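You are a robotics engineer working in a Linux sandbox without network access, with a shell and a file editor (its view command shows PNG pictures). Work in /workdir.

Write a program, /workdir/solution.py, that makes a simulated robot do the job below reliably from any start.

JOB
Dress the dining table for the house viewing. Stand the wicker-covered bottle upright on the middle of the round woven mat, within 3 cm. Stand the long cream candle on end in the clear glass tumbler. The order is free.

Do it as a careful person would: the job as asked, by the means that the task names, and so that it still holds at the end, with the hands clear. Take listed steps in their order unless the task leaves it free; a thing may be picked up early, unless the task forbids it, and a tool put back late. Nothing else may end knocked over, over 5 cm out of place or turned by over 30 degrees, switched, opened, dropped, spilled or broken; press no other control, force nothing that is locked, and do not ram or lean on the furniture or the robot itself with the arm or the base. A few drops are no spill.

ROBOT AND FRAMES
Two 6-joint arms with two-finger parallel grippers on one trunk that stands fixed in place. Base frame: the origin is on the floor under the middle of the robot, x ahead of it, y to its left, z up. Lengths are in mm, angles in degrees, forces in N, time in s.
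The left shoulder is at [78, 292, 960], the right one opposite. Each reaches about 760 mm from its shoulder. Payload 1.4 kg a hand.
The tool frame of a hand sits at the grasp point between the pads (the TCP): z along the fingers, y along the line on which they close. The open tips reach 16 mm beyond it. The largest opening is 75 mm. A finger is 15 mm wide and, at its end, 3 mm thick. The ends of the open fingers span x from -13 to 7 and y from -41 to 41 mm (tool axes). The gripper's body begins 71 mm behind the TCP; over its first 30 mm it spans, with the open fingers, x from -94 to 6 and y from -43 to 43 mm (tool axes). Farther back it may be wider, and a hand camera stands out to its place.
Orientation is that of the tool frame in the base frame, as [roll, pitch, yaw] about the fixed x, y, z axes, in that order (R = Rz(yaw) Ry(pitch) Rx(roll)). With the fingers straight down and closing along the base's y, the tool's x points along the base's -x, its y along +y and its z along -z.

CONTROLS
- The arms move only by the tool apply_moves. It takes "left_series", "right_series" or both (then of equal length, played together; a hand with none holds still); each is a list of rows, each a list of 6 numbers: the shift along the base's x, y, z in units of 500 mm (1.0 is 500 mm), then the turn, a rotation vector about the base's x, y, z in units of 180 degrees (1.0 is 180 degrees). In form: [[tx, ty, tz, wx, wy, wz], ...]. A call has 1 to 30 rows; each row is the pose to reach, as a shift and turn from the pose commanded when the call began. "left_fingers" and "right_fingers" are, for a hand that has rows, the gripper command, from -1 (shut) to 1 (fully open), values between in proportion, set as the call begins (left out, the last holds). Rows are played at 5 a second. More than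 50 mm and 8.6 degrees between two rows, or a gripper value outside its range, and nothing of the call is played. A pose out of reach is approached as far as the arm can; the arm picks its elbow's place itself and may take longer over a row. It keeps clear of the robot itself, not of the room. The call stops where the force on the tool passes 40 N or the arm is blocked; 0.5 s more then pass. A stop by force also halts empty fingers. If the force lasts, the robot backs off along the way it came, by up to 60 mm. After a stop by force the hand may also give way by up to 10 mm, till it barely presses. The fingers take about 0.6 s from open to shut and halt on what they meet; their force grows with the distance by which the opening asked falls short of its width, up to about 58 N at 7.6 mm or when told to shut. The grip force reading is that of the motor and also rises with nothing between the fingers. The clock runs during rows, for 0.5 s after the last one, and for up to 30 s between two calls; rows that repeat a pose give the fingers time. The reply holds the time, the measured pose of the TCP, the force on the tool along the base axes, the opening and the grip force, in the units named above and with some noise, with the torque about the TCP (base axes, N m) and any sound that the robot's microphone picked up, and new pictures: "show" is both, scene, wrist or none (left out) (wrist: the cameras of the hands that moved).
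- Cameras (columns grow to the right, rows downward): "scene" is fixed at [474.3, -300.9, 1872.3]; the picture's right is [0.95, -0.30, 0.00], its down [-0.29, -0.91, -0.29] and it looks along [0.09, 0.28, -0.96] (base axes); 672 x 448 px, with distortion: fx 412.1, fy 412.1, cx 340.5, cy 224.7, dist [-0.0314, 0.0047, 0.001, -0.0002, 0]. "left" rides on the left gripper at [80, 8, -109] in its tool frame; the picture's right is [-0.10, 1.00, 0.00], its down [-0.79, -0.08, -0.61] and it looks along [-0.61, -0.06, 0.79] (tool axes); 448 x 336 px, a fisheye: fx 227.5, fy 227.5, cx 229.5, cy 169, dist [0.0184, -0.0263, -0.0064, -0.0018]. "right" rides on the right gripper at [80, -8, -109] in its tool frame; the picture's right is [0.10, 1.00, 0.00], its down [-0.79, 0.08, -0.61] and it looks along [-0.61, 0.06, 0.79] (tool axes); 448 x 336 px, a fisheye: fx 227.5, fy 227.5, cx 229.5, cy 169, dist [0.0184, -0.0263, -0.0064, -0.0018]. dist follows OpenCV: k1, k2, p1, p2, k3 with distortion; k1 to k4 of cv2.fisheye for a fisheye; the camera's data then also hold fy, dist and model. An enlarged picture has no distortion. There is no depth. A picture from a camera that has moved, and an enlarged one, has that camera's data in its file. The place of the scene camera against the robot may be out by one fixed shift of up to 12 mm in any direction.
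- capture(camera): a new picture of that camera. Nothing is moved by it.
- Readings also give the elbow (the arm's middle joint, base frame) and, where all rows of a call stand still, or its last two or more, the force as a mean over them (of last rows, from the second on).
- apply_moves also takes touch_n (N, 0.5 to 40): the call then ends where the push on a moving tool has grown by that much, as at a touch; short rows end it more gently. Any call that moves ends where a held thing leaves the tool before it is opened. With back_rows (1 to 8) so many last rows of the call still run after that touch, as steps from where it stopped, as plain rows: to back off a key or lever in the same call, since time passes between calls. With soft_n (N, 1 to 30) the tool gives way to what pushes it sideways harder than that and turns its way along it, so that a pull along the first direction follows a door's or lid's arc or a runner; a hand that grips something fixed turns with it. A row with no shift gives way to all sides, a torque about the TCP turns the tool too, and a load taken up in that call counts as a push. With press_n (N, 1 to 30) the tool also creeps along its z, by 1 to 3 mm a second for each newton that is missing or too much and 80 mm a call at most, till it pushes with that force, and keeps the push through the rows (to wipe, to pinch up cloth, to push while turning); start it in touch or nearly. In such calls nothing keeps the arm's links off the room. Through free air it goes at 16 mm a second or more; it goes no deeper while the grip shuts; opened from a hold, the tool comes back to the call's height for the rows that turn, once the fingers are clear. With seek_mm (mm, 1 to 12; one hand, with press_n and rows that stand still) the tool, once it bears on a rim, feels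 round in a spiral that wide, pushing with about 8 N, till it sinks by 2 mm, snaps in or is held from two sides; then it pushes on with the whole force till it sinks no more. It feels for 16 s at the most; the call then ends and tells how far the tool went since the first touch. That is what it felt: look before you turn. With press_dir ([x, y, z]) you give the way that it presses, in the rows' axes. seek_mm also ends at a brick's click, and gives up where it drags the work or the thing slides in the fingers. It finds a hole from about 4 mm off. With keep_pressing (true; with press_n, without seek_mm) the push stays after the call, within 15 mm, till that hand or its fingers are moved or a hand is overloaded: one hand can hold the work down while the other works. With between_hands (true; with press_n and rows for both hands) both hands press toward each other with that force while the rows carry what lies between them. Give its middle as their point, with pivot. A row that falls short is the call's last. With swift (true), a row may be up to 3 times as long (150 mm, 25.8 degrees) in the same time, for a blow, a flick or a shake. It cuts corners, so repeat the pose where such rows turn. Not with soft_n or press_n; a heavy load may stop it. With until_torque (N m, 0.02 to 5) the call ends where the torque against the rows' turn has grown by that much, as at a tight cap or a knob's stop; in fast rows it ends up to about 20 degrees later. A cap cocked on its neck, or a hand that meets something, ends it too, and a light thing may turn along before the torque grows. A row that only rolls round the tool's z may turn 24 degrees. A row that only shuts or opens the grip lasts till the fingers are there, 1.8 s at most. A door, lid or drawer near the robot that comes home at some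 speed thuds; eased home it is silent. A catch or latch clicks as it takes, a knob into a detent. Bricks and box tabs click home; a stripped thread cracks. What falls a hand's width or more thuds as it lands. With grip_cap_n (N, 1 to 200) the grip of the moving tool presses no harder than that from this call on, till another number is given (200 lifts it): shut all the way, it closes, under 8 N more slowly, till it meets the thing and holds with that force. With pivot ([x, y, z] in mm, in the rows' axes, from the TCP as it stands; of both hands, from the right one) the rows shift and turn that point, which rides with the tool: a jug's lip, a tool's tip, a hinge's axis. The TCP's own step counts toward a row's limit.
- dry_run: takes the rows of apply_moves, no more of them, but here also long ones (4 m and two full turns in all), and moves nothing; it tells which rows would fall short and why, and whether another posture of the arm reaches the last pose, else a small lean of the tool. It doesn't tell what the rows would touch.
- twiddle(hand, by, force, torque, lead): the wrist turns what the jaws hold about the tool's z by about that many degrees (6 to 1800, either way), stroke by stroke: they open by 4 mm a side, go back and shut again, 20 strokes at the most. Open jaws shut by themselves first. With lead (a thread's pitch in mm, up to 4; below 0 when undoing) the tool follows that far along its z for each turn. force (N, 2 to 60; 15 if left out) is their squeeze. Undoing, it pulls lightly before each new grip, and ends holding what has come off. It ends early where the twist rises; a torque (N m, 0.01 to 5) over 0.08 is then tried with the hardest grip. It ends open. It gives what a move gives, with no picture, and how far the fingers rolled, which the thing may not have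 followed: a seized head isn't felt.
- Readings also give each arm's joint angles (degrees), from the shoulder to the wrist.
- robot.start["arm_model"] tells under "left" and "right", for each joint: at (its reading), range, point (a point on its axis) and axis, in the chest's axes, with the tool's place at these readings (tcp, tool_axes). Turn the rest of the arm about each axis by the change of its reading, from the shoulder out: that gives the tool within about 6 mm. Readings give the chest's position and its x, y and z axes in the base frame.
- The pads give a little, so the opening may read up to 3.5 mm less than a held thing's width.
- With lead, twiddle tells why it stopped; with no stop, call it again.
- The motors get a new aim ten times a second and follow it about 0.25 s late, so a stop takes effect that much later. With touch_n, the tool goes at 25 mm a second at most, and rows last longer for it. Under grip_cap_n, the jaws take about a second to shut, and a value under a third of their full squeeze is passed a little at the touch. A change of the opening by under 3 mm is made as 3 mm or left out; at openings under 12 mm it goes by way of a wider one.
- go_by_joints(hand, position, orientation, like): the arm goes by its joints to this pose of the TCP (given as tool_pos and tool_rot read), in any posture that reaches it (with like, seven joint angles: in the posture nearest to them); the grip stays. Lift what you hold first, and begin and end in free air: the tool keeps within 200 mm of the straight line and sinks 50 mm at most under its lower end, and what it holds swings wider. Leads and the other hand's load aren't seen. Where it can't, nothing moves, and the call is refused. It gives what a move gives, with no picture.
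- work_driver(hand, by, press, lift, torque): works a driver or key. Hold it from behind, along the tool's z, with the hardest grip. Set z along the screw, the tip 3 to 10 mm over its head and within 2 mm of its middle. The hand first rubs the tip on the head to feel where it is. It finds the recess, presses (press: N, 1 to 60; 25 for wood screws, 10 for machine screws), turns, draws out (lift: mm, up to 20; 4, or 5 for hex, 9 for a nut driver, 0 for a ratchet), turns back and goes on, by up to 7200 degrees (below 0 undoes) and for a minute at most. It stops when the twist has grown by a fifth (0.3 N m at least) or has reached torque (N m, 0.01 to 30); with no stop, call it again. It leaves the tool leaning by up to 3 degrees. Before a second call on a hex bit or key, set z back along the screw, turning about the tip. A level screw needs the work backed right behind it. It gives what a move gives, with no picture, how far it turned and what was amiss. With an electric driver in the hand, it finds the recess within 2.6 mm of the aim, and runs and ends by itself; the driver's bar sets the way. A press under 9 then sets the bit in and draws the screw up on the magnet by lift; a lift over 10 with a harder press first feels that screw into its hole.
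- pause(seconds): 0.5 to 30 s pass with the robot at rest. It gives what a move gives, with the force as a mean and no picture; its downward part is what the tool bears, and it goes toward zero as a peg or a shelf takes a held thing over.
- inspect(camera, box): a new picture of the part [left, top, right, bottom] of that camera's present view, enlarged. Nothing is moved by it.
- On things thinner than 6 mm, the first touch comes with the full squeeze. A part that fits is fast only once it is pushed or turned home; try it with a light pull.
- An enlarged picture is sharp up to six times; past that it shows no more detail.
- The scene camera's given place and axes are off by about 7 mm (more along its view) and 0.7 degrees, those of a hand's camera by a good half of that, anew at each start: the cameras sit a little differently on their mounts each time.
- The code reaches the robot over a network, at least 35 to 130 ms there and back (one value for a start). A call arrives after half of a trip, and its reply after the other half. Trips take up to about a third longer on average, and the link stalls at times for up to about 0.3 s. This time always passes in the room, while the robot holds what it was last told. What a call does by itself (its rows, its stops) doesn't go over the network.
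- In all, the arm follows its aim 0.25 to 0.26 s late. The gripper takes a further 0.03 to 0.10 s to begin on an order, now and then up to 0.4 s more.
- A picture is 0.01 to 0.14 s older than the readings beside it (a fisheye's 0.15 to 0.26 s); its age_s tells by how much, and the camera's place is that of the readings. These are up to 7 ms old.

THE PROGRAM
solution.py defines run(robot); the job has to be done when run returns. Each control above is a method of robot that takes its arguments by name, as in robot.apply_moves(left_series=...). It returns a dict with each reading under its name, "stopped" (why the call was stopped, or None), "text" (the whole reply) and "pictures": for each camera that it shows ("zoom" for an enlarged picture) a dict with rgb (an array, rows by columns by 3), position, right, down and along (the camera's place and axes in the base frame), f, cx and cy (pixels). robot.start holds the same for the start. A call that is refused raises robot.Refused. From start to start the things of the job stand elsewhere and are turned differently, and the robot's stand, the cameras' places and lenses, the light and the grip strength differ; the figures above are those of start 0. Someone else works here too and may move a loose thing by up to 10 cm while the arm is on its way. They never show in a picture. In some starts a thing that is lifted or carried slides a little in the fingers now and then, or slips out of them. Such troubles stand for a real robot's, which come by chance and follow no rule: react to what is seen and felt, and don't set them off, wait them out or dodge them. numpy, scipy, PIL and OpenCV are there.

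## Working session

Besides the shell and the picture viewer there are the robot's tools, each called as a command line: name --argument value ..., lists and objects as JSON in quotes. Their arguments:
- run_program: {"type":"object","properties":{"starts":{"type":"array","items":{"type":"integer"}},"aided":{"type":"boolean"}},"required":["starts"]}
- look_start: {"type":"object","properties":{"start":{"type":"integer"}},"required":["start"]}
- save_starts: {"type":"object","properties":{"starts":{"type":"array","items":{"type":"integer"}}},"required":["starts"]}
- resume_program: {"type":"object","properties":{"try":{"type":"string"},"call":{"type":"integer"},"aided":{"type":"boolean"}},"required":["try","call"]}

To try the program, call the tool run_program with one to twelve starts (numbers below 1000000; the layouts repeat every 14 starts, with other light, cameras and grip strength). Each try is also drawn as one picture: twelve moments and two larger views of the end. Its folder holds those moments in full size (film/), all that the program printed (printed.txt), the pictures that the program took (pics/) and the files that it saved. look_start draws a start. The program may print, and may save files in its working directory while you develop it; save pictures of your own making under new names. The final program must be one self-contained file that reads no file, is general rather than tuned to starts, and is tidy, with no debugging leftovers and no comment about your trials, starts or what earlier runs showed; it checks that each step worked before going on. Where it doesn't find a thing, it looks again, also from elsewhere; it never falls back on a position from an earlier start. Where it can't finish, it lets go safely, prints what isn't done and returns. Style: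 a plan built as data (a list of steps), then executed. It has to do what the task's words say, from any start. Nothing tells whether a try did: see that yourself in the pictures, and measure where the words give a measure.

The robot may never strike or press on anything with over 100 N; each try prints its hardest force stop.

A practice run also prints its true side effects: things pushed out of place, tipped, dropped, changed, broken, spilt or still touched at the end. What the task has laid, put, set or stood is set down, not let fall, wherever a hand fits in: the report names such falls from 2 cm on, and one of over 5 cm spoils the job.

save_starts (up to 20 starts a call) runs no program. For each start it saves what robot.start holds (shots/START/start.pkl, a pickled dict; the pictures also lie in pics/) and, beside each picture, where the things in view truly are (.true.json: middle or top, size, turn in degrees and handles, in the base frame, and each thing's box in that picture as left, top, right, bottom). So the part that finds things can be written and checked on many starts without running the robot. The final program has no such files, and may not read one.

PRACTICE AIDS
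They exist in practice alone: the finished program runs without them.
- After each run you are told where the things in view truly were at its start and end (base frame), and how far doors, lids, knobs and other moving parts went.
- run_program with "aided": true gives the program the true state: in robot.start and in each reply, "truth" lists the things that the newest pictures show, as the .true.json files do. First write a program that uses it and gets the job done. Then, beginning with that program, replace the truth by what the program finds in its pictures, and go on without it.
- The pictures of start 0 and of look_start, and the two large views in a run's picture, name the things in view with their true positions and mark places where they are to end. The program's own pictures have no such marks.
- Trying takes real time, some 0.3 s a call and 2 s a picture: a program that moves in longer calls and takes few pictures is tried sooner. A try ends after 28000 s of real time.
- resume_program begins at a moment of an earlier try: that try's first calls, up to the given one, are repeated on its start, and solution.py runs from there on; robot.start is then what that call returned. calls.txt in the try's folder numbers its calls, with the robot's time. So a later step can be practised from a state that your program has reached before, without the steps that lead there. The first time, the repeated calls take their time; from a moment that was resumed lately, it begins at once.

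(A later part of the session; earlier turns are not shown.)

run_program --starts '[2,7,6,9,4,12,19,15]' --aided true

```text
start 2: the program ran to its end; ended at 31 s after 25 calls; force stops 0; side effects: demijohn is still touched; picture: runs/030_start2/film.png
truly, at the start (base frame, mm): wicker demijohn middle [499.0, -290.0, 883.0], turned -90.0 degrees; round seagrass mat middle [443.0, 8.0, 759.0], turned 175.0 degrees; dinner candle middle [529.0, 364.0, 761.0], turned 12.0 degrees; tumbler middle [383.0, 483.0, 796.0], turned -120.0 degrees; green stopper middle [500.0, -290.0, 1014.0], turned -90.0 degrees; woven place mat middle [495.0, 35.0, 752.0], its own corners [[350.0, -176.0, 753.0], [649.0, -179.0, 753.0], [633.0, 249.0, 753.0], [328.0, 220.0, 753.0]], 94% lying open
truly, at the end (base frame, mm): wicker demijohn middle [499.0, -290.0, 883.0], turned -90.0 degrees; round seagrass mat middle [443.0, 8.0, 759.0], turned 175.0 degrees; dinner candle middle [529.0, 364.0, 761.0], turned 12.0 degrees; tumbler middle [383.0, 483.0, 796.0], turned -120.0 degrees; green stopper middle [500.0, -290.0, 1014.0], turned -90.0 degrees; woven place mat middle [495.0, 35.0, 752.0], its own corners [[350.0, -176.0, 753.0], [649.0, -179.0, 753.0], [633.0, 249.0, 753.0], [328.0, 220.0, 753.0]], 94% lying open

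start 7: the program ran to its end; ended at 35 s after 28 calls; force stops 0; side effects: demijohn is still touched; picture: runs/030_start7/film.png
truly, at the start (base frame, mm): wicker demijohn middle [524.0, -376.0, 883.0], turned 83.0 degrees; round seagrass mat middle [576.0, 8.0, 759.0], turned 1.0 degrees; dinner candle middle [484.0, 276.0, 761.0], turned 179.0 degrees; tumbler middle [589.0, 454.0, 796.0], turned 59.0 degrees; green stopper middle [523.0, -376.0, 1014.0], turned 83.0 degrees; padded stool middle [165.0, -625.0, 331.0], turned -98.0 degrees
truly, at the end (base frame, mm): wicker demijohn middle [524.0, -376.0, 883.0], turned 82.0 degrees; round seagrass mat middle [576.0, 8.0, 759.0], turned 1.0 degrees; dinner candle middle [484.0, 276.0, 761.0], turned 179.0 degrees; tumbler middle [589.0, 454.0, 796.0], turned 59.0 degrees; green stopper middle [524.0, -376.0, 1015.0], turned 82.0 degrees; woven place mat middle [588.0, -16.0, 752.0], its own corners [[433.0, -238.0, 753.0], [752.0, -225.0, 753.0], [727.0, 202.0, 753.0], [427.0, 174.0, 753.0]], 97% lying open

start 6: the program ran to its end; ended at 31 s after 25 calls; force stops 0; side effects: demijohn is still touched; picture: runs/030_start6/film.png
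truly, at the start (base frame, mm): wicker demijohn middle [499.0, -340.0, 883.0], turned -90.0 degrees; round seagrass mat middle [491.0, -42.0, 759.0], turned -91.0 degrees; dinner candle middle [342.0, 303.0, 761.0], turned -131.0 degrees; tumbler middle [496.0, 371.0, 796.0], turned 25.0 degrees; green stopper middle [500.0, -340.0, 1014.0], turned -90.0 degrees; woven place mat middle [498.0, -25.0, 752.0], its own corners [[359.0, -253.0, 753.0], [636.0, -234.0, 753.0], [640.0, 196.0, 753.0], [332.0, 169.0, 753.0]], 94% lying open
truly, at the end (base frame, mm): wicker demijohn middle [499.0, -340.0, 883.0], turned -90.0 degrees; round seagrass mat middle [491.0, -42.0, 759.0], turned -91.0 degrees; dinner candle middle [342.0, 303.0, 761.0], turned -131.0 degrees; tumbler middle [496.0, 371.0, 796.0], turned 25.0 degrees; green stopper middle [500.0, -340.0, 1015.0], turned -90.0 degrees; woven place mat middle [498.0, -25.0, 752.0], its own corners [[359.0, -253.0, 753.0], [636.0, -234.0, 753.0], [640.0, 196.0, 753.0], [332.0, 169.0, 753.0]], 94% lying open

start 9: the program ran to its end; ended at 35 s after 26 calls; force stops 0; side effects: demijohn is still touched; picture: runs/030_start9/film.png
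truly, at the start (base frame, mm): wicker demijohn middle [447.0, -392.0, 883.0], turned 152.0 degrees; round seagrass mat middle [541.0, -42.0, 759.0], turned -91.0 degrees; dinner candle middle [493.0, 290.0, 761.0], turned -176.0 degrees; tumbler middle [535.0, 403.0, 796.0], turned -79.0 degrees; green stopper middle [446.0, -393.0, 1014.0], turned 152.0 degrees; padded stool middle [115.0, -625.0, 331.0], turned -98.0 degrees; woven place mat middle [548.0, -24.0, 752.0], its own corners [[408.0, -252.0, 753.0], [689.0, -232.0, 753.0], [689.0, 198.0, 753.0], [382.0, 169.0, 753.0]], 94% lying open
truly, at the end (base frame, mm): wicker demijohn middle [447.0, -392.0, 883.0], turned 152.0 degrees; round seagrass mat middle [541.0, -42.0, 759.0], turned -91.0 degrees; dinner candle middle [493.0, 290.0, 761.0], turned -176.0 degrees; tumbler middle [535.0, 403.0, 796.0], turned -79.0 degrees; green stopper middle [446.0, -393.0, 1014.0], turned 152.0 degrees; woven place mat middle [548.0, -24.0, 752.0], its own corners [[408.0, -252.0, 753.0], [689.0, -232.0, 753.0], [689.0, 198.0, 753.0], [382.0, 169.0, 753.0]], 94% lying open

start 4: the program ran to its end; ended at 34 s after 27 calls; force stops 0; side effects: demijohn is still touched; picture: runs/030_start4/film.png
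truly, at the start (base frame, mm): wicker demijohn middle [434.0, -386.0, 883.0], turned 46.0 degrees; round seagrass mat middle [541.0, -42.0, 759.0], turned -91.0 degrees; dinner candle middle [489.0, 251.0, 761.0], turned 12.0 degrees; tumbler middle [488.0, 373.0, 796.0], turned -148.0 degrees; green stopper middle [433.0, -385.0, 1014.0], turned 46.0 degrees; padded stool middle [115.0, -625.0, 331.0], turned -98.0 degrees; woven place mat middle [549.0, -24.0, 752.0], its own corners [[409.0, -252.0, 753.0], [690.0, -233.0, 753.0], [691.0, 196.0, 753.0], [382.0, 168.0, 753.0]], 93% lying open
truly, at the end (base frame, mm): wicker demijohn middle [434.0, -386.0, 883.0], turned 46.0 degrees; round seagrass mat middle [541.0, -42.0, 759.0], turned -91.0 degrees; dinner candle middle [489.0, 251.0, 761.0], turned 12.0 degrees; tumbler middle [488.0, 373.0, 796.0], turned -148.0 degrees; green stopper middle [434.0, -385.0, 1015.0], turned 46.0 degrees; woven place mat middle [549.0, -24.0, 752.0], its own corners [[409.0, -252.0, 753.0], [690.0, -233.0, 753.0], [691.0, 196.0, 753.0], [382.0, 168.0, 753.0]], 93% lying open

start 12: the program ran to its end; ended at 32 s after 29 calls; force stops 0; side effects: demijohn is still touched; picture: runs/030_start12/film.png
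truly, at the start (base frame, mm): wicker demijohn middle [418.0, -350.0, 883.0], turned 98.0 degrees; round seagrass mat middle [491.0, -42.0, 759.0], turned -91.0 degrees; dinner candle middle [448.0, 293.0, 761.0], turned -3.0 degrees; tumbler middle [375.0, 449.0, 796.0], turned -81.0 degrees; green stopper middle [417.0, -350.0, 1014.0], turned 98.0 degrees; woven place mat middle [498.0, -25.0, 752.0], its own corners [[359.0, -253.0, 753.0], [636.0, -234.0, 753.0], [640.0, 196.0, 753.0], [332.0, 169.0, 753.0]], 94% lying open
truly, at the end (base frame, mm): wicker demijohn middle [418.0, -350.0, 883.0], turned 98.0 degrees; round seagrass mat middle [491.0, -42.0, 759.0], turned -91.0 degrees; dinner candle middle [448.0, 293.0, 761.0], turned -3.0 degrees; tumbler middle [375.0, 449.0, 796.0], turned -81.0 degrees; green stopper middle [417.0, -350.0, 1014.0], turned 98.0 degrees; woven place mat middle [498.0, -25.0, 752.0], its own corners [[359.0, -253.0, 753.0], [636.0, -234.0, 753.0], [640.0, 196.0, 753.0], [332.0, 169.0, 753.0]], 94% lying open

start 19: the program ran to its end; ended at 33 s after 28 calls; force stops 0; side effects: demijohn is still touched; picture: runs/030_start19/film.png
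truly, at the start (base frame, mm): wicker demijohn middle [549.0, -340.0, 883.0], turned -90.0 degrees; round seagrass mat middle [541.0, -42.0, 759.0], turned -91.0 degrees; dinner candle middle [554.0, 273.0, 761.0], turned 10.0 degrees; tumbler middle [500.0, 385.0, 796.0], turned -145.0 degrees; green stopper middle [550.0, -340.0, 1014.0], turned -90.0 degrees; woven place mat middle [548.0, -25.0, 752.0], its own corners [[409.0, -253.0, 753.0], [686.0, -234.0, 753.0], [690.0, 196.0, 753.0], [382.0, 169.0, 753.0]], 94% lying open
truly, at the end (base frame, mm): wicker demijohn middle [549.0, -340.0, 883.0], turned -90.0 degrees; round seagrass mat middle [541.0, -42.0, 759.0], turned -91.0 degrees; dinner candle middle [554.0, 273.0, 761.0], turned 10.0 degrees; tumbler middle [500.0, 385.0, 796.0], turned -145.0 degrees; green stopper middle [550.0, -340.0, 1015.0], turned -90.0 degrees; woven place mat middle [548.0, -25.0, 752.0], its own corners [[409.0, -253.0, 753.0], [686.0, -234.0, 753.0], [690.0, 196.0, 753.0], [382.0, 169.0, 753.0]], 94% lying open

start 15: the program ran to its end; ended at 32 s after 30 calls; force stops 0; side effects: demijohn is still touched; picture: runs/030_start15/film.png
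truly, at the start (base frame, mm): wicker demijohn middle [412.0, -342.0, 883.0], turned -93.0 degrees; round seagrass mat middle [541.0, 8.0, 759.0], turned -91.0 degrees; dinner candle middle [567.0, 296.0, 761.0], turned -11.0 degrees; tumbler middle [516.0, 511.0, 796.0], turned -173.0 degrees; green stopper middle [413.0, -342.0, 1014.0], turned -93.0 degrees; woven place mat middle [549.0, 26.0, 752.0], its own corners [[409.0, -202.0, 753.0], [690.0, -183.0, 753.0], [691.0, 246.0, 753.0], [382.0, 218.0, 753.0]], 93% lying open
truly, at the end (base frame, mm): wicker demijohn middle [412.0, -342.0, 883.0], turned -93.0 degrees; round seagrass mat middle [541.0, 8.0, 759.0], turned -91.0 degrees; dinner candle middle [567.0, 296.0, 761.0], turned -11.0 degrees; tumbler middle [516.0, 511.0, 796.0], turned -173.0 degrees; green stopper middle [413.0, -343.0, 1015.0], turned -93.0 degrees; woven place mat middle [549.0, 26.0, 752.0], its own corners [[409.0, -202.0, 753.0], [690.0, -183.0, 753.0], [691.0, 246.0, 753.0], [382.0, 218.0, 753.0]], 93% lying open
```

```bash
cd /workdir; ls; ls dev dev/src; wc -l dev/src/*.py; ls runs | tail -20
```

```text
__pycache__
dev
pics
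runs
shots
solution.py
start0
dev:
_x.py
b1.py
b2.py
build.sh
e1.py
e10.py
e2.py
e3.py
e4.py
e5.py
e6.py
e7.py
e8.py
e9.py
f1.py
f2.py
f3.py
f4.py
f5.py
k1.py
k2.py
k3.py
k4.py
k5.py
k6.py
lg.py
lib0.py
m1.png
m2.png
m3.png
masks.pkl
model.py
montage.py
n1.py
old_outline.py
r1.py
src
t.py
t2.py
tf.py
tf2.py
tf3.py
tf4.py
tf5.py
tf6.py
th.py
tn.py
tr.py
tv.py
u1.py
u2.py
u3.py
u4.py
v.py
wrap.py
x_lift.py
x_side.py

dev/src:
00_head.py
10_kin.py
20_vision.py
30_arm.py
40_plan.py
50_job.py
  112 dev/src/00_head.py
  132 dev/src/10_kin.py
  422 dev/src/20_vision.py
  130 dev/src/30_arm.py
  152 dev/src/40_plan.py
  483 dev/src/50_job.py
 1431 total
028_start12
028_start14
028_start2
028_start28
028_start3
028_start4
028_start5
028_start7
028_start9
029_start2
029_start6
029_start7
030_start12
030_start15
030_start19
030_start2
030_start4
030_start6
030_start7
030_start9
```

```bash
cd /workdir/dev; cat build.sh; for f in src/*.py; do echo "=== $f"; done; ls ../runs/030_start2
```

```text
#!/bin/bash
# usage: build.sh final | dev [CHEAT]
cd /workdir
if [ "$1" = final ]; then cat dev/src/*.py | grep -v '#dev$' > solution.py
else (cat dev/src/*.py; echo "CHEAT = ${2:-0}"; cat dev/wrap.py $3) > solution.py; fi
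python -m py_compile solution.py && wc -l solution.py
=== src/00_head.py
=== src/10_kin.py
=== src/20_vision.py
=== src/30_arm.py
=== src/40_plan.py
=== src/50_job.py
calls.txt
film
film.png
log.pkl
notes.txt
pics
printed.txt
side.png
solution.py
trace.pkl
```

```bash
cd /workdir/dev; cat src/00_head.py src/10_kin.py
```

```text
"""Stand the candle in the tumbler and the wicker bottle on the middle of the round mat.

Lengths are in mm and angles in degrees, in the robot's base frame.
"""
from collections import namedtuple
from itertools import product

import cv2
import numpy as np
from scipy.interpolate import RegularGridInterpolator
from scipy.spatial.transform import Rotation

# The things of the job.
TABLE_Z = 750.0
MAT_RADIUS, MAT_Z = 190.0, 762.0
TUMBLER_RADIUS, TUMBLER_RIM_Z, TUMBLER_FLOOR_Z = 38.5, 842.0, 762.0
CANDLE_LENGTH, CANDLE_RADIUS = 234.0, 10.0
CANDLE_PROFILE = ((0, 8.0), (4, 9.6), (15, 10.3), (120, 9.0), (215, 6.9), (228, 6.0), (234, 3.5))  # along, radius
BASKET_RADIUS, BASKET_HEIGHT = 85.0, 165.0
BOTTLE_POSTS = ((90.0, 195.0), (72.0, 240.0), (30.0, 285.0))  # radius, height
BOTTLE_WEIGHT = 13.0  # N
STOPPER_RADIUS, BOTTLE_HEIGHT, NECK_HEIGHT = 20.0, 278.0, 232.0
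NECK_PROFILE = ((-44.7, 58.9), (-33.7, 42.8), (-23.2, 27.6), (-9.2, 18.6), (7, 17.2), (22, 18.9), (34, 19.1), (38, 19.1),
                (44.8, 16.4))  # above the grip, radius
HANDLE_PATH = ((31, 248), (44, 242), (56, 236), (66, 225), (76, 206), (81, 194))  # from the axis, height
LABEL_PLACE, LABEL_RADIUS = (53.7, 189.3), 18.0  # as above
LABEL_TURN, LABEL_SLOPE = -38.0, 47.5  # from the handle, from level
COLLAR_RADIUS, COLLAR_CANE, COLLAR_RISE = 20.3, 4.1, 15.0

UP = np.array([0.0, 0.0, 1.0])


# ---------------------------------------------------------------- geometry

def vec(x, y, z):
    return np.stack(np.broadcast_arrays(x, y, z), -1).astype(float)


def norm(v):
    return np.linalg.norm(v, axis=-1)


def unit(v):
    return v / (norm(v)[..., None] + 1e-12)


def dot(a, b):
    return np.sum(a * b, -1)


def flat(v):
    return v * [1.0, 1.0, 0.0]


def sin(angle):
    return np.sin(np.radians(angle))


def cos(angle):
    return np.cos(np.radians(angle))


def atan(y, x):
    return np.degrees(np.arctan2(y, x))


def wrap(angle):
    return (angle + 180.0) % 360.0 - 180.0


def heading(azimuth):
    return vec(cos(azimuth), sin(azimuth), 0.0)


def azimuth_of(v):
    return atan(v[..., 1], v[..., 0])


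def mix(a, b, angle):
    """The direction that lies `angle` from a toward b, which is square to a."""
    return a * cos(angle)[..., None] + b * sin(angle)[..., None]


def turn(axis, angle):
    return Rotation.from_rotvec(unit(axis) * np.radians(angle)).as_matrix()


def frame(x, z):
    x, z = np.broadcast_arrays(x, z)
    return np.stack([x, np.cross(z, x), z], -1)


def aim(azimuth, dip):
    """Tool axes that point along `azimuth`, `dip` below level, with the hand camera underneath."""
    return frame(mix(heading(azimuth), -UP, dip + 90.0), mix(heading(azimuth), -UP, dip))


def maximise(score, start, spread, rounds=14, tries=240):
    """Cross-entropy search; `score` rates a batch of parameter rows."""
    rng = np.random.default_rng(0)
    mean, cov = np.array(start, float), np.diag(np.square(spread)).astype(float)
    best, best_score = mean, -np.inf
    for _ in range(rounds):
        rows = rng.multivariate_normal(mean, cov, tries)
        rows[0], rows[1] = mean, best
        scores = score(rows)
        elite = rows[np.argsort(-scores)[:tries // 8]]
        best, best_score = elite[0], scores.max()
        cov = 0.3 * cov + 0.7 * (elite - mean).T @ (elite - mean) / len(elite)
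        mean = elite.mean(0)
    return best, float(best_score)


# ---------------------------------------------------------------- the arm's shape

JOINTS = [0, 1, 3, 4, 5, 6]
WRIST_BALL, CAMERA_BALL = 8, 9
STIFFNESS = np.array([80.0, 80.0, 80.0, 18.0, 10.0, 10.0])  # N m per radian


class Chain:
    """An arm's kinematics; all methods take batches."""

    def __init__(self, model, chest):
        points, axes, at = np.array(model["point"]) + chest, np.array(model["axis"]), model["at"]
        self.base = vec(points[0, 0], points[0, 1], points[1, 2])
        self.offset = norm(flat(points[1] - points[0]))
        self.upper, self.fore = norm(points[3] - points[1]), norm(points[4] - points[3])
        self.neck = abs(dot(points[5] - points[4], np.cross(axes[4], axes[5])))
        wrist = points[5] + axes[5] * dot(points[6] - points[5], axes[5])
        self.tool = np.array(model["tool_axes"]) @ (np.array(model["tcp"]) + chest - wrist)
        fore = points[4] - points[3]
        self.bend = at[1] + at[3] - atan(dot(fore, np.cross(axes[1], UP)), fore[2])
        self.sign = axes[0, 2]
        self.low, self.high = np.array(model["range"], float)[JOINTS].T
        self.low[2] = self.bend + 11.0  # short of the stretched elbow
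        self.low[4], self.high[4] = 10.0, 170.0  # short of where two wrist joints line up

    def joints(self, position, axes):
        """Joint angles for a tool pose; NaN out of reach."""
        wrist = position - axes @ self.tool - self.base
        azimuth = azimuth_of(wrist)
        out, x, z = heading(azimuth), axes[..., 0], axes[..., 2]
        pitch = atan(dot(z, out), z[..., 2]) % 360.0
        swing = np.degrees(np.arcsin(np.clip(dot(z, heading(azimuth + 90.0)), -1, 1)))
        r = norm(flat(wrist)) - self.offset - self.neck * sin(pitch)
        h = wrist[..., 2] - self.neck * cos(pitch)
        c = (r * r + h * h - self.upper ** 2 - self.fore ** 2) / (2 * self.upper * self.fore)
        elbow = np.degrees(np.arccos(np.where(np.abs(c) < 0.98, c, np.nan)))
        shoulder = atan(r, h) - atan(self.fore * sin(elbow), self.upper + self.fore * cos(elbow))
        unrolled = mix(UP, out, pitch + 90.0)
        roll = atan(dot(np.cross(unrolled, x), z), dot(unrolled, x))
        return np.stack([self.sign * azimuth, shoulder, elbow + self.bend, pitch - shoulder - elbow - self.bend,
                         90.0 - self.sign * swing, self.sign * roll], -1)

    def links(self, q):
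        """Shoulder, elbow, the two wrist joints and the TCP, with the tool's axes."""
        q1, q2, q3, q4, q5, q6 = np.moveaxis(q, -1, 0)
        out, left = heading(self.sign * q1), heading(self.sign * q1 + 90.0)
        shoulder = self.base + self.offset * out
        elbow = shoulder + self.upper * mix(UP, out, q2)
        knuckle = elbow + self.fore * mix(UP, out, q2 + q3 - self.bend)
        along = mix(UP, out, q2 + q3 + q4)
        wrist = knuckle + self.neck * along
        z = mix(along, left, self.sign * (90.0 - q5))
        unrolled = mix(UP, out, q2 + q3 + q4 + 90.0)
        axes = frame(mix(unrolled, np.cross(z, unrolled), self.sign * q6), z)
        return shoulder, elbow, knuckle, wrist, wrist + axes @ self.tool, axes

    def pose(self, q):
        return self.links(q)[-2:]

    def margin(self, q):
        """Degrees left to the nearest joint limit."""
        return np.nan_to_num(np.minimum(q - self.low, self.high - q).min(-1), nan=-180.0)

    def slack(self, q):
        """By how much the arm can still stretch."""
        span = [np.sqrt(self.upper ** 2 + self.fore ** 2 + 2 * self.upper * self.fore * cos(elbow - self.bend))
                for elbow in (self.low[2], q[..., 2])]
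        return np.nan_to_num(span[0] - span[1])

    def sag(self, q, weight):
        """By how much the soft joints must be led to bear a weight at the TCP."""
        rise = self.pose(q[..., None, :] + 0.1 * np.eye(6))[0][..., 2] - self.pose(q)[0][..., None, 2]
        return np.degrees(weight * rise / np.radians(0.1) / 1000.0 / STIFFNESS)

    def balls(self, q, hand):
        """Centres and radii of balls that cover the arm; `hand` has rows x, y, z, radius in the tool frame."""
        shoulder, elbow, knuckle, wrist, tcp, axes = self.links(q)
        arm = [a + (b - a) * t for a, b in ((shoulder, elbow), (elbow, knuckle)) for t in (0.25, 0.5, 0.75, 1.0)]
        centres = np.concatenate([np.stack(arm + [wrist], -2),
                                  tcp[..., None, :] + hand[:, :3] @ np.swapaxes(axes, -1, -2)], -2)
        return centres, np.concatenate([np.full(len(arm) + 1, 42.0), hand[:, 3]])

    def camera_room(self, centres):
        """How far the hand camera keeps off the shoulder and the upper arm."""
        camera = centres[..., CAMERA_BALL, :]
        off_shoulder = norm(flat(camera - self.base) + np.maximum(camera - self.base, 0.0) * UP) - 105.0
        return np.nan_to_num(np.minimum(off_shoulder, norm(centres[..., :4, :] - camera[..., None, :]).min(-1) - 75.0))


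def hand_balls(opening, fingertips=True):
    """Balls that cover the gripper and its camera, in the tool frame."""
    balls = [(92, 0, -120, 24), (50, 0, -130, 14), (-44, 0, -125, 36)]
    balls += [(x, y, -84, 15) for x, y in product((-80, -44, -8), (-32, 0, 32))]
    fingers = [(-4, 6, -26, 11), (-29, 6, -26, 11), (-6, 18, -54, 14), (-30, 18, -54, 14), (-54, 16, -56, 14)]
    fingers += [(0, 2, 10, 7), (-8, 3, -4, 12)] * fingertips
    balls += [(x, side * (opening / 2 + y), z, r) for (x, y, z, r), side in product(fingers, (1, -1))]
    return np.array(balls, float)


def clearance(centres, radii, posts):
    """The least gap between the balls and the table top or upright posts (x, y, radius, top)."""
    gap = centres[..., 2] - TABLE_Z
    for x, y, radius, top in posts:
        aside, above = np.hypot(centres[..., 0] - x, centres[..., 1] - y) - radius, centres[..., 2] - top
        gap = np.minimum(gap, np.hypot(np.maximum(aside, 0), np.maximum(above, 0))
                         + np.minimum(np.maximum(aside, above), 0))
    return np.nan_to_num((gap - radii).min(-1), nan=-999.0)


def route(chain, start, goal, hand, posts):
    """Joint angles from start to goal by way of two stations that keep the arm clear of the posts."""
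    t = np.linspace(0.0, 1.0, 9)[1:, None]

    def stations(rows):
        vias = start + (goal - start) * [[1 / 3], [2 / 3]] + rows.reshape(-1, 2, 6)
        return np.concatenate([np.tile(start, (len(rows), 1, 1)), vias, np.tile(goal, (len(rows), 1, 1))], 1)

    def score(rows):
        stops = stations(rows)
        q = (stops[:, :-1, None] + np.diff(stops, axis=1)[:, :, None] * t).reshape(len(rows), -1, 6)
        centres, radii = chain.balls(q, hand)
        moves = norm(np.diff(centres, axis=1)).mean(-1)
        crowding = np.square(np.maximum(60.0 - clearance(centres, radii, posts), 0.0) / 15.0)
        strain = (np.maximum(10.0 - chain.margin(q), 0.0) + np.maximum(40.0 - q[..., 2], 0.0)
                  + np.maximum(15.0 - chain.camera_room(centres), 0.0))
        inward = np.maximum(70.0 - dot(centres[..., WRIST_BALL, :] - chain.base, heading(chain.sign * q[..., 0])), 0.0)
        cost = (moves * (1.0 + crowding[:, 1:])).sum(-1) + 10 * (crowding + strain + inward).sum(-1)
        return -cost - norm(np.diff(stops, axis=1)).sum(-1)

    return stations(maximise(score, np.zeros(12), np.full(12, 14.0), 12, 128)[0][None])[0]
```

```bash
cd /workdir/dev; cat src/20_vision.py
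```

```text
# ---------------------------------------------------------------- seeing

# Colour measures: weights on the logarithms of red, green and blue.
LIGHT = np.array([0.3, 0.4, 0.3])
YELLOW = np.array([-0.5, 1.0, -0.5])
GREEN = np.array([-1.0, 1.0, 0.0])
PALE = np.array([-1.0, 0.0, 1.0])
WAX = np.array([-0.5, 0.5, 0.75])
CREAM = np.array([0.0, 1.5, -0.7])
WICKER = np.array([1.0, 0.5, -1.0])
GLASS = GREEN - 0.7 * LIGHT

Candle = namedtuple("Candle", "foot axis")
Bottle = namedtuple("Bottle", "base handle")
Neck = namedtuple("Neck", "point up")


class View:
    """A picture with its camera, which sits off its given place by `error`."""

    def __init__(self, picture, camera="scene", error=0.0):
        self.camera, self.error = camera, error
        self.position = np.array(picture["position"], float) + error
        self.axes = np.array([picture["right"], picture["down"], picture["along"]], float)
        self.focal = np.array([picture["f"], picture.get("fy", picture["f"])], float)
        self.centre = np.array([picture["cx"], picture["cy"]], float)
        self.dist, self.fisheye = picture.get("dist"), picture.get("model") == "fisheye"
        self.rgb = np.asarray(picture["rgb"])
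        self.logs = np.log(cv2.GaussianBlur(self.rgb.astype(np.float32), (0, 0), 0.6) + 10.0)

    def project(self, points):
        x, y, z = np.moveaxis((points - self.position) @ self.axes.T, -1, 0)
        if self.fisheye:
            r = np.hypot(x, y) + 1e-9
            t = np.minimum(np.arctan2(r, z), 1.3)
            gain = t * np.polyval([*self.dist[::-1], 1.0], t * t) / r
            u, v = x * gain, y * gain
        else:
            u, v = x / np.maximum(z, 1.0), y / np.maximum(z, 1.0)
            if self.dist is not None:
                k1, k2, p1, p2, k3 = self.dist
                r2 = np.minimum(u * u + v * v, 3.0)
                gain = np.polyval([k3, k2, k1, 1.0], r2)
                u, v = (u * gain + 2 * p1 * u * v + p2 * (r2 + 2 * u * u),
                        v * gain + 2 * p2 * u * v + p1 * (r2 + 2 * v * v))
        return self.centre + self.focal * np.stack([u, v], -1)

    def colour(self, points, image=None):
        """The log colour at which the points are seen; NaN outside the picture."""
        pixels = self.project(points).astype(np.float32)
        seen = cv2.remap(self.logs if image is None else image, pixels.reshape(-1, pixels.shape[-2], 2), None,
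                         cv2.INTER_LINEAR, borderMode=cv2.BORDER_CONSTANT, borderValue=(np.nan,) * 3)
        return seen.reshape(*pixels.shape[:-1], 3)

    def step(self, points, outward, measure, widths, cap, unseen=0.0, least=-np.inf):
        """By how much a measure falls across an outline, from -1 to 1 at each of its points."""
        inside, outside = (np.maximum([self.colour(points + sign * w * outward) @ measure for w in widths], least)
                           for sign in (-1, 1))
        return np.nan_to_num(np.tanh((inside - outside) / cap), nan=unseen).mean(0)

    def box(self, points):
        """The part of the picture that holds the points."""
        pixels = self.project(points)
        size = np.array(self.rgb.shape[1::-1], float)
        half = np.minimum(np.ptp(pixels, axis=0).max(), size) / 2
        middle = np.clip((pixels.min(0) + pixels.max(0)) / 2, half, size - half)
        return [*map(float, middle - half), *map(float, middle + half)]


class Plan:
    """A level grid over the robot's end of the table, on which pictures are searched."""

    def __init__(self, cell):
        self.cell = cell
        self.x, self.y = np.arange(160.0, 900.0, cell)[:, None], np.arange(-660.0, 720.0, cell)[None, :]

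    def of(self, view, z):
        return view.colour(vec(self.x, self.y, z))

    def ring(self, layer, inner, outer):
        """The mean of a layer between two radii round every cell."""
        offsets = np.arange(-int(outer / self.cell) - 1, int(outer / self.cell) + 2) * self.cell
        r = np.hypot(offsets[:, None], offsets[None, :])
        kernel = np.clip(np.minimum(r - inner, outer - r) / self.cell + 0.5, 0, 1)
        layer = np.nan_to_num(layer, nan=np.nanmedian(layer)).astype(np.float32)
        return cv2.filter2D(layer, -1, kernel / kernel.sum(), borderType=cv2.BORDER_REPLICATE)

    def away_from(self, point):
        return np.hypot(self.x - point[0], self.y - point[1])

    def peaks(self, score, count, z):
        score = np.nan_to_num(score, nan=-np.inf)
        for _ in range(count):
            i, j = np.unravel_index(np.argmax(score), score.shape)
            point = vec(self.x[i, 0], self.y[0, j], z)
            yield point, (i, j)
            score = np.where(self.away_from(point) < 60, -np.inf, score)


def shifted(layer, di, dj):
    return cv2.warpAffine(layer, np.array([[1, 0, -dj], [0, 1, -di]], float), layer.shape[1::-1],
                          borderMode=cv2.BORDER_REPLICATE)


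def finger_outline(opening):
    """Points round the fingers as the hand camera sees them, and the outward direction at each, in the tool frame."""
    back, up = np.linspace(2.0, 50.0, 17), np.linspace(3.0, 40.0, 12)
    thickness = 3.0 + 0.13 * back + 0.29 * np.maximum(back - 24.0, 0.0)
    edges = [(vec(7.0, thickness, 16.0 - back), (0.0, 1.0, 0.3)), (vec(-8.0 - 0.67 * up, 0.0, 16.0 - up), (0.0, -1.0, 0.0)),
             (vec(np.linspace(5.0, -7.0, 4), 0.0, 16.0), (0.0, -1.0, 0.0)), (vec(7.0, [1.5] * 4, 16.0), (0.6, 0.0, 0.8))]
    points = np.vstack([points for points, _ in edges]) + [0.0, opening / 2, 0.0]
    outward = unit(np.vstack([np.tile(outward, (len(points), 1)) for points, outward in edges]))
    return (np.vstack([part, part * [1.0, -1.0, 1.0]]) for part in (points, outward))


def fit_fingers(view, tcp, axes, opening):
    """How far the hand camera sits off its given place, in the tool frame, told by where it sees the fingers."""
    points, outward = finger_outline(opening)

    def score(rows, widths):
        edges = view.step(tcp + (points - rows[:, None]) @ axes.T, outward @ axes.T, -LIGHT, widths, 0.3)
        return edges.mean(-1) - 1e-4 * np.square(rows).sum(-1)

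    start = maximise(lambda rows: score(rows, (2.0, 4.0)), np.zeros(3), [4, 4, 5], 8)[0]
    return maximise(lambda rows: score(rows, (0.4, 1.0)), start, [1.5] * 3, 10)


def guess_mats(view):
    plan = Plan(4.0)
    yellow = plan.of(view, MAT_Z) @ YELLOW
    inside = plan.ring(yellow, MAT_RADIUS - 25, MAT_RADIUS - 5)
    return [p for p, _ in plan.peaks(inside - plan.ring(yellow, MAT_RADIUS + 5, MAT_RADIUS + 25), 2, MAT_Z)]


def fit_mat(view, guess):
    """The mat's middle, from its yellow rim."""
    outward = heading(np.arange(0.0, 360.0, 2.5))

    def score(rows):
        rim = vec(rows[:, :1], rows[:, 1:2], MAT_Z - 2) + rows[:, 2:, None] * outward
        return view.step(rim, outward, YELLOW, (3, 8), 0.1).mean(-1)

    (x, y, radius), quality = maximise(score, [*guess[:2], MAT_RADIUS], [7, 7, 3], 10, 120)
    return vec(x, y, MAT_Z), quality * (abs(radius - MAT_RADIUS) < 12)


def table_room(view, mat):
    """A function that tells how far inside the table's edge points are; the top is nearly as red as the mat."""
    plan = Plan(4.0)
    pale = plan.of(view, TABLE_Z) @ PALE
    top = plan.ring(np.nan_to_num(pale - np.nanmedian(pale[plan.away_from(mat) < MAT_RADIUS]), nan=1.0), -9, 8) < 0.42
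    top = cv2.morphologyEx(top.astype(np.uint8), cv2.MORPH_CLOSE, np.ones((11, 11), np.uint8))
    room = cv2.distanceTransform(np.pad(top, 1), cv2.DIST_L2, 5)[1:-1, 1:-1] * plan.cell
    return RegularGridInterpolator((plan.x[:, 0], plan.y[0]), room.astype(float), bounds_error=False, fill_value=0.0)


def guess_tumblers(view):
    """Places with a thin dark ring at the height of the tumbler's rim."""
    plan = Plan(2.0)
    light = np.nan_to_num(plan.of(view, TUMBLER_RIM_Z) @ LIGHT, nan=3.0).astype(np.float32)
    arcs = []
    for angle in np.arange(0.0, 180.0, 7.5):
        di, dj = heading(angle)[:2] / plan.cell
        smooth = (light + shifted(light, -3 * dj, 3 * di) + shifted(light, 3 * dj, -3 * di)) / 3
        line = np.minimum(shifted(smooth, 6 * di, 6 * dj), shifted(smooth, -6 * di, -6 * dj)) - smooth
        line = np.clip(line, -0.08, 0.08)
        arcs += [shifted(line, r * di, r * dj) for r in (TUMBLER_RADIUS, -TUMBLER_RADIUS)]
    return [p for p, _ in plan.peaks(np.mean(arcs, 0), 4, TUMBLER_RIM_Z)]


def fit_tumbler(view, guess):
    """The middle of the tumbler's rim."""
    outward = heading(np.arange(0.0, 360.0, 5.0))

    def score(rows):
        rim = vec(rows[:, :1], rows[:, 1:2], TUMBLER_RIM_Z) + rows[:, 2:, None] * outward
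        line, inside, outside = (view.colour(rim + w * outward) @ LIGHT for w in (0, -4, 4))
        return np.nan_to_num(np.tanh((np.minimum(inside, outside) - line) / 0.1)).mean(-1)

    (x, y, radius), quality = maximise(score, [*guess[:2], TUMBLER_RADIUS], [4, 4, 0.7], 10, 160)
    return vec(x, y, TUMBLER_RIM_Z), quality * (abs(radius - TUMBLER_RADIUS) < 3)


def guess_bottles(view):
    """Places with a green stopper over dark glass in a ring of wicker."""
    plan = Plan(3.0)
    stopper = plan.of(view, TABLE_Z + BOTTLE_HEIGHT)
    shoulder, basket = plan.of(view, TABLE_Z + BASKET_HEIGHT + 25), plan.of(view, TABLE_Z + BASKET_HEIGHT)
    green = np.minimum(stopper @ GREEN, stopper @ YELLOW - 0.1)
    score = (2 * plan.ring(green, -9, 17) + plan.ring(shoulder @ GREEN, 30, 60)
             - plan.ring(basket @ GREEN, BASKET_RADIUS - 10, BASKET_RADIUS))
    return [p for p, _ in plan.peaks(score, 3, TABLE_Z)]


def fit_bottle(view, guess):
    """The upright bottle's base and the azimuth of its handle."""
    outward = heading(np.arange(0.0, 360.0, 7.5))

    def score(rows):
        base = vec(rows[:, :1], rows[:, 1:], guess[2])
        stopper = base + (BOTTLE_HEIGHT - 6) * UP + STOPPER_RADIUS * outward
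        basket = base + (BASKET_HEIGHT + 5) * UP + (BASKET_RADIUS - 12) * outward
        return (0.7 * view.step(stopper, outward, GREEN, (1.5, 4), 0.15)
                + 0.3 * view.step(basket, outward, -WICKER, (7,), 0.5)).mean(-1)

    (x, y), quality = maximise(score, guess[:2], [5, 5], 8, 100)
    base = vec(x, y, guess[2])
    return Bottle(base, handle_azimuth(view, base)), quality


def handle_azimuth(view, base):
    """Which way the handle points, told by its cane and by the round label next to it."""
    azimuths = np.arange(0.0, 360.0, 3.0)[:, None]
    reach, height = np.transpose(HANDLE_PATH)
    path = base + reach[:, None] * heading(azimuths) + height[:, None] * UP
    side = unit(np.cross(np.gradient(path, axis=1), path - view.position))
    cane = np.mean([view.colour(path + w * side) for w in (-2, 2)], 0) @ WICKER
    beside = np.maximum(*[view.colour(path + w * side) @ WICKER for w in (-11, 11)])
    out = heading(azimuths + LABEL_TURN)
    label = base + LABEL_PLACE[0] * out + LABEL_PLACE[1] * UP
    outward = mix(mix(out, -UP, LABEL_SLOPE), np.cross(UP, out), np.arange(0.0, 360.0, 22.5))
    edge = view.step(label + LABEL_RADIUS * outward, outward, WICKER, (5,), 0.6)
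    facing = np.clip(dot(mix(UP, out, LABEL_SLOPE), unit(view.position - label))[:, 0] / 0.3 - 1.5, 0, 1)
    seen = np.nan_to_num(np.tanh((cane - beside) / 0.5)).mean(-1) + 2 * facing * (edge.mean(-1) - 0.4)
    return azimuths[np.argmax(seen), 0]


def candle_outline(view, foot, axis):
    """Points round the candle as the camera sees it, with the outward direction at each; the last 14 are on its ends."""
    foot, axis = foot[:, None], axis[:, None]
    heights, radii = np.transpose(CANDLE_PROFILE)
    along = np.linspace(10.0, CANDLE_LENGTH - 10.0, 28)
    middle = foot + along[:, None] * axis
    side = unit(np.cross(axis, middle - view.position))
    radius = np.interp(along, heights, radii)[:, None]
    points, outward = [middle + radius * side, middle - radius * side], [side, -side]
    for end, sign, rings in ((0, -1, slice(0, 3)), (-1, 1, slice(-3, None))):
        across = side[:, end, None]
        normal = mix(sign * unit(np.cross(middle[:, end, None] - view.position, across)), across, np.linspace(-60.0, 60.0, 7))
        rise = dot(normal, axis)[..., None]
        radial = normal - rise * axis
        ring = np.argmax(rise * heights[rings] + norm(radial)[..., None] * radii[rings], -1)[..., None]
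        points.append(foot + heights[rings][ring] * axis + radii[rings][ring] * unit(radial))
        outward.append(normal)
    return np.concatenate(points, 1), np.concatenate(outward, 1)


def guess_candles(view):
    """Long pale streaks at the height of the table top."""
    plan = Plan(3.0)
    seen = np.nan_to_num(plan.of(view, TABLE_Z + 12), nan=3.0)
    layers = [(seen @ measure).astype(np.float32) for measure in (LIGHT, PALE)]
    angles, scores = np.arange(0.0, 180.0, 4.0), []
    for angle in angles:
        di, dj = heading(angle + 90)[:2] * 18 / plan.cell
        streak = np.minimum(*[gain * (layer - np.maximum(shifted(layer, di, dj), shifted(layer, -di, -dj)))
                              for gain, layer in zip((1, 2), layers)])
        kernel = np.zeros((81, 81), np.float32)
        ends = [np.round(40 + s * heading(angle)[1::-1] * CANDLE_LENGTH / 2 / plan.cell) for s in (1, -1)]
        cv2.line(kernel, *[tuple(map(int, end)) for end in ends], 1.0, 2)
        scores.append(cv2.filter2D(np.clip(streak, -0.1, 0.4), -1, kernel / kernel.sum()))
    guesses = []
    for middle, cell in plan.peaks(np.max(scores, 0), 2, TABLE_Z + 10):
        axis = heading(angles[np.argmax(scores, 0)[cell]])
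        guesses.append(Candle(middle - axis * CANDLE_LENGTH / 2, axis))
    return guesses


def fit_lying_candle(view, guess):
    """The lying candle; its taper tells the foot from the wick."""
    middle = guess.foot + guess.axis * CANDLE_LENGTH / 2
    across = np.cross(UP, guess.axis)

    def pose(rows):
        axis = heading(rows[:, 2])
        return middle + rows[:, :1] * guess.axis + rows[:, 1:2] * across - axis * CANDLE_LENGTH / 2, axis

    def score(rows):
        return view.step(*candle_outline(view, *pose(rows)), WAX, (1.5, 4), 0.5).mean(-1)

    fits = [maximise(score, [0, 0, azimuth_of(guess.axis) + flip], [10, 4, 2], 12, 120) for flip in (0, 180)]
    row, quality = max(fits, key=lambda fit: fit[1])
    foot, axis = pose(row[None])
    return Candle(foot[0], axis[0]), quality


def fit_near_candle(view, guess, whole):
    """The lying candle as a hand camera sees it, whose own height and lean are unsure.

    Only a view of the whole candle is searched widely, and tells where along its line it lies.
    """
    middle = guess.foot + guess.axis * CANDLE_LENGTH / 2
    axes = np.array([guess.axis, np.cross(UP, guess.axis), UP])
    doubt = np.array([0.0 if whole else 0.001, 0.0, 0.00004, 0.0, 0.0006])

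    def pose(rows):
        axis = mix(mix(axes[0], axes[1], rows[:, 3]), UP, rows[:, 4])
        return middle + rows[:, :3] @ axes - axis * CANDLE_LENGTH / 2, axis

    def score(rows, widths=(1.0, 2.5)):
        edges = view.step(*candle_outline(view, *pose(rows)), WAX, widths, 0.4, unseen=0.3)
        return 0.6 * edges[:, :-14].mean(-1) + 0.4 * edges[:, -14:].mean(-1) - np.square(rows) @ doubt

    start = np.zeros(5)
    if whole:
        grid = np.array(list(product(range(-96, 97, 8), range(-110, 111, 5), [0], range(-18, 19, 4), [0])), float)
        start = grid[np.argmax(score(grid, (6.0,)))]
    start = maximise(lambda rows: score(rows, (2.5, 5.0)), start, [8, 4, 10, 3, 2], 10)[0]
    row, quality = maximise(score, start, [4, 1.5, 6, 1, 2], 14)
    axis = mix(axes[0], axes[1], row[3])
    return Candle(middle + row[:3] @ axes - axis * CANDLE_LENGTH / 2, axis), quality


def fit_upright_candle(view, guess, lean=4.0):
    """A candle on end whose foot's height is known; its dark wick proves the fit."""
    ray, backdrop = unit(guess - view.position), np.median(view.logs @ CREAM) - 0.1
    size = int(view.focal[0] * 4.0 / norm(guess + CANDLE_LENGTH * UP - view.position)) | 1
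    disc = cv2.getStructuringElement(cv2.MORPH_ELLIPSE, (size + 2, size + 2))
    specks = cv2.dilate(cv2.morphologyEx(view.logs, cv2.MORPH_BLACKHAT, disc), disc, iterations=2)

    def pose(rows):
        foot = guess + vec(rows[:, 0], rows[:, 1], 0.0)
        return foot, unit(guess + vec(rows[:, 2], rows[:, 3], CANDLE_LENGTH) - foot)

    def marks(foot, axis, widths):
        edges = view.step(*candle_outline(view, foot, axis), CREAM, widths, 0.2, least=backdrop)
        wick = np.nan_to_num(view.colour(foot + CANDLE_LENGTH * axis, specks) @ LIGHT)
        return np.maximum(edges[:, :-14], 0.0).mean(-1), edges[:, -14:].mean(-1), np.minimum(wick / 0.45, 1.0)

    def score(rows, widths, care):
        foot, axis = pose(rows)
        sides, ends, wick = marks(foot, axis, widths)
        return ((1.0 + 5.0 * norm(np.cross(axis, ray))) * (sides - 0.3) + care * ends + 0.3 * wick
                - 0.02 * np.square(np.degrees(norm(flat(axis))) / lean))

    rows = np.random.default_rng(0).normal(size=(6000, 4)) * [18.0, 18.0, 4.0 * lean, 4.0 * lean]
    rows[:, 2:] += rows[:, :2]
    rows, fits = rows[np.argsort(-score(rows, (6.0,), 0.2))], []
    for _ in range(10):
        row = maximise(lambda rows: score(rows, (2.0, 5.0), 0.5), rows[0], [7.0] * 4, 8, 160)[0]
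        row = maximise(lambda rows: score(rows, (0.8, 2.0), 1.0), row, [3.0] * 4, 8, 120)[0]
        rows = rows[np.minimum(norm(rows - rows[0]), norm(rows - row)) > 14.0]
        foot, axis = pose(row[None])
        sides, ends, wick = np.ravel(marks(foot, axis, (0.8, 2.0)))
        fits.append((Candle(foot[0], axis[0]), wick * (sides + ends) / 2))
    return max(fits, key=lambda fit: fit[1])


def neck_outline(view, neck, up):
    """Points round the bottle's neck, shoulder and stopper as the camera sees these."""
    neck, up = neck[:, None], up[:, None]
    heights = np.concatenate([np.linspace(-36.0, 4.0, 14), np.linspace(25.0, 42.0, 8)])
    profile = np.transpose(NECK_PROFILE)
    radius = np.interp(heights, *profile)
    slope = (np.interp(heights + 2, *profile) - np.interp(heights - 2, *profile)) / 4
    middle = neck + heights[:, None] * up
    rise = dot(view.position - middle, up)
    toward = view.position - middle - rise[..., None] * up
    graze = np.degrees(np.arccos(np.clip((radius + slope * rise) / norm(toward), -1, 1)))
    toward = unit(toward)
    points, outward = [], []
    for sign in (1, -1):
        radial = mix(toward, np.cross(up, toward), sign * graze)
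        points.append(middle + radius[:, None] * radial)
        outward.append(unit(radial - slope[:, None] * up))
    top_edge = toward[:, -1:] * np.where(rise[:, -1:, None] > 0, -1.0, 1.0)
    radial = mix(top_edge, np.cross(up, top_edge), np.linspace(-65.0, 65.0, 16))
    points.append(neck + NECK_PROFILE[-1][0] * up + NECK_PROFILE[-1][1] * radial)
    outward.append(unit(up + 0.5 * radial))
    return np.concatenate(points, 1), np.concatenate(outward, 1)


def collar_outline(view, neck, up):
    """Points round the near half of the wicker ring on the bottle's neck."""
    centre, up = (neck + COLLAR_RISE * up)[:, None], up[:, None]
    across = unit(np.cross(up, view.position - centre))
    toward = np.cross(across, up)
    rounds = np.concatenate([np.linspace(-105.0, -75.0, 7), np.linspace(-65.0, 65.0, 10), np.linspace(75.0, 105.0, 7),
                             np.linspace(-45.0, 45.0, 8)])
    middle = centre + COLLAR_RADIUS * mix(toward, across, rounds)
    outward = unit(np.cross(view.position - middle, mix(toward, across, rounds + 90.0)))
    outward[:, -8:] *= -1
    return middle + COLLAR_CANE * outward, outward


def neck_edges(view, neck, up, widths):
    return np.hstack([view.step(*neck_outline(view, neck, up), GLASS, widths, 0.3),
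                      view.step(*collar_outline(view, neck, up), -PALE, widths, 0.25)])


def sight_axes(view, point):
    ahead = unit(point - view.position)
    across = unit(np.cross(UP, ahead))
    return np.array([ahead, across, np.cross(ahead, across)])


def guess_neck(view, guess):
    """Search beside the guess, at its distance, for the bottle's neck."""
    necks = guess + np.array(list(product([0], range(-120, 121, 4), range(-60, 61, 4)))) @ sight_axes(view, guess)
    return necks[np.argmax(neck_edges(view, necks, np.tile(UP, (len(necks), 1)), (3.0,)).mean(-1))]


def fit_neck(view, guess, handle, trust):
    """The point on the bottle's axis where its neck is gripped; `trust` is that in the guess's distance."""
    axes = sight_axes(view, guess)
    reach, height = np.linspace(HANDLE_PATH[:-1], HANDLE_PATH[1:], 4).reshape(-1, 2).T
    cane = reach[:, None] * heading(handle) + (height[:, None] - NECK_HEIGHT) * UP

    def pose(rows):
        return guess + rows[:, :3] @ axes, unit(UP + np.radians(rows[:, 3:]) @ axes[:2])

    def score(rows):
        return neck_edges(view, *pose(rows), widths)[:, seen].mean(-1) - np.square(rows) @ [trust, 0, 0, 2e-4, 2e-4]

    row = np.zeros(5)
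    for widths, spread, rounds in (((2.0, 4.0), [12, 3, 3, 3, 3], 8), ((0.8, 2.0), [6, 1, 1, 3, 2], 14)):
        neck, up = pose(row[None])
        points = np.vstack([outline(view, neck, up)[0][0] for outline in (neck_outline, collar_outline)])
        seen = norm(np.cross(neck + cane - view.position, unit(points - view.position)[:, None])).min(-1) > 8.5
        row, quality = maximise(score, row, spread, rounds)
    return Neck(*(part[0] for part in pose(row[None]))), quality
```

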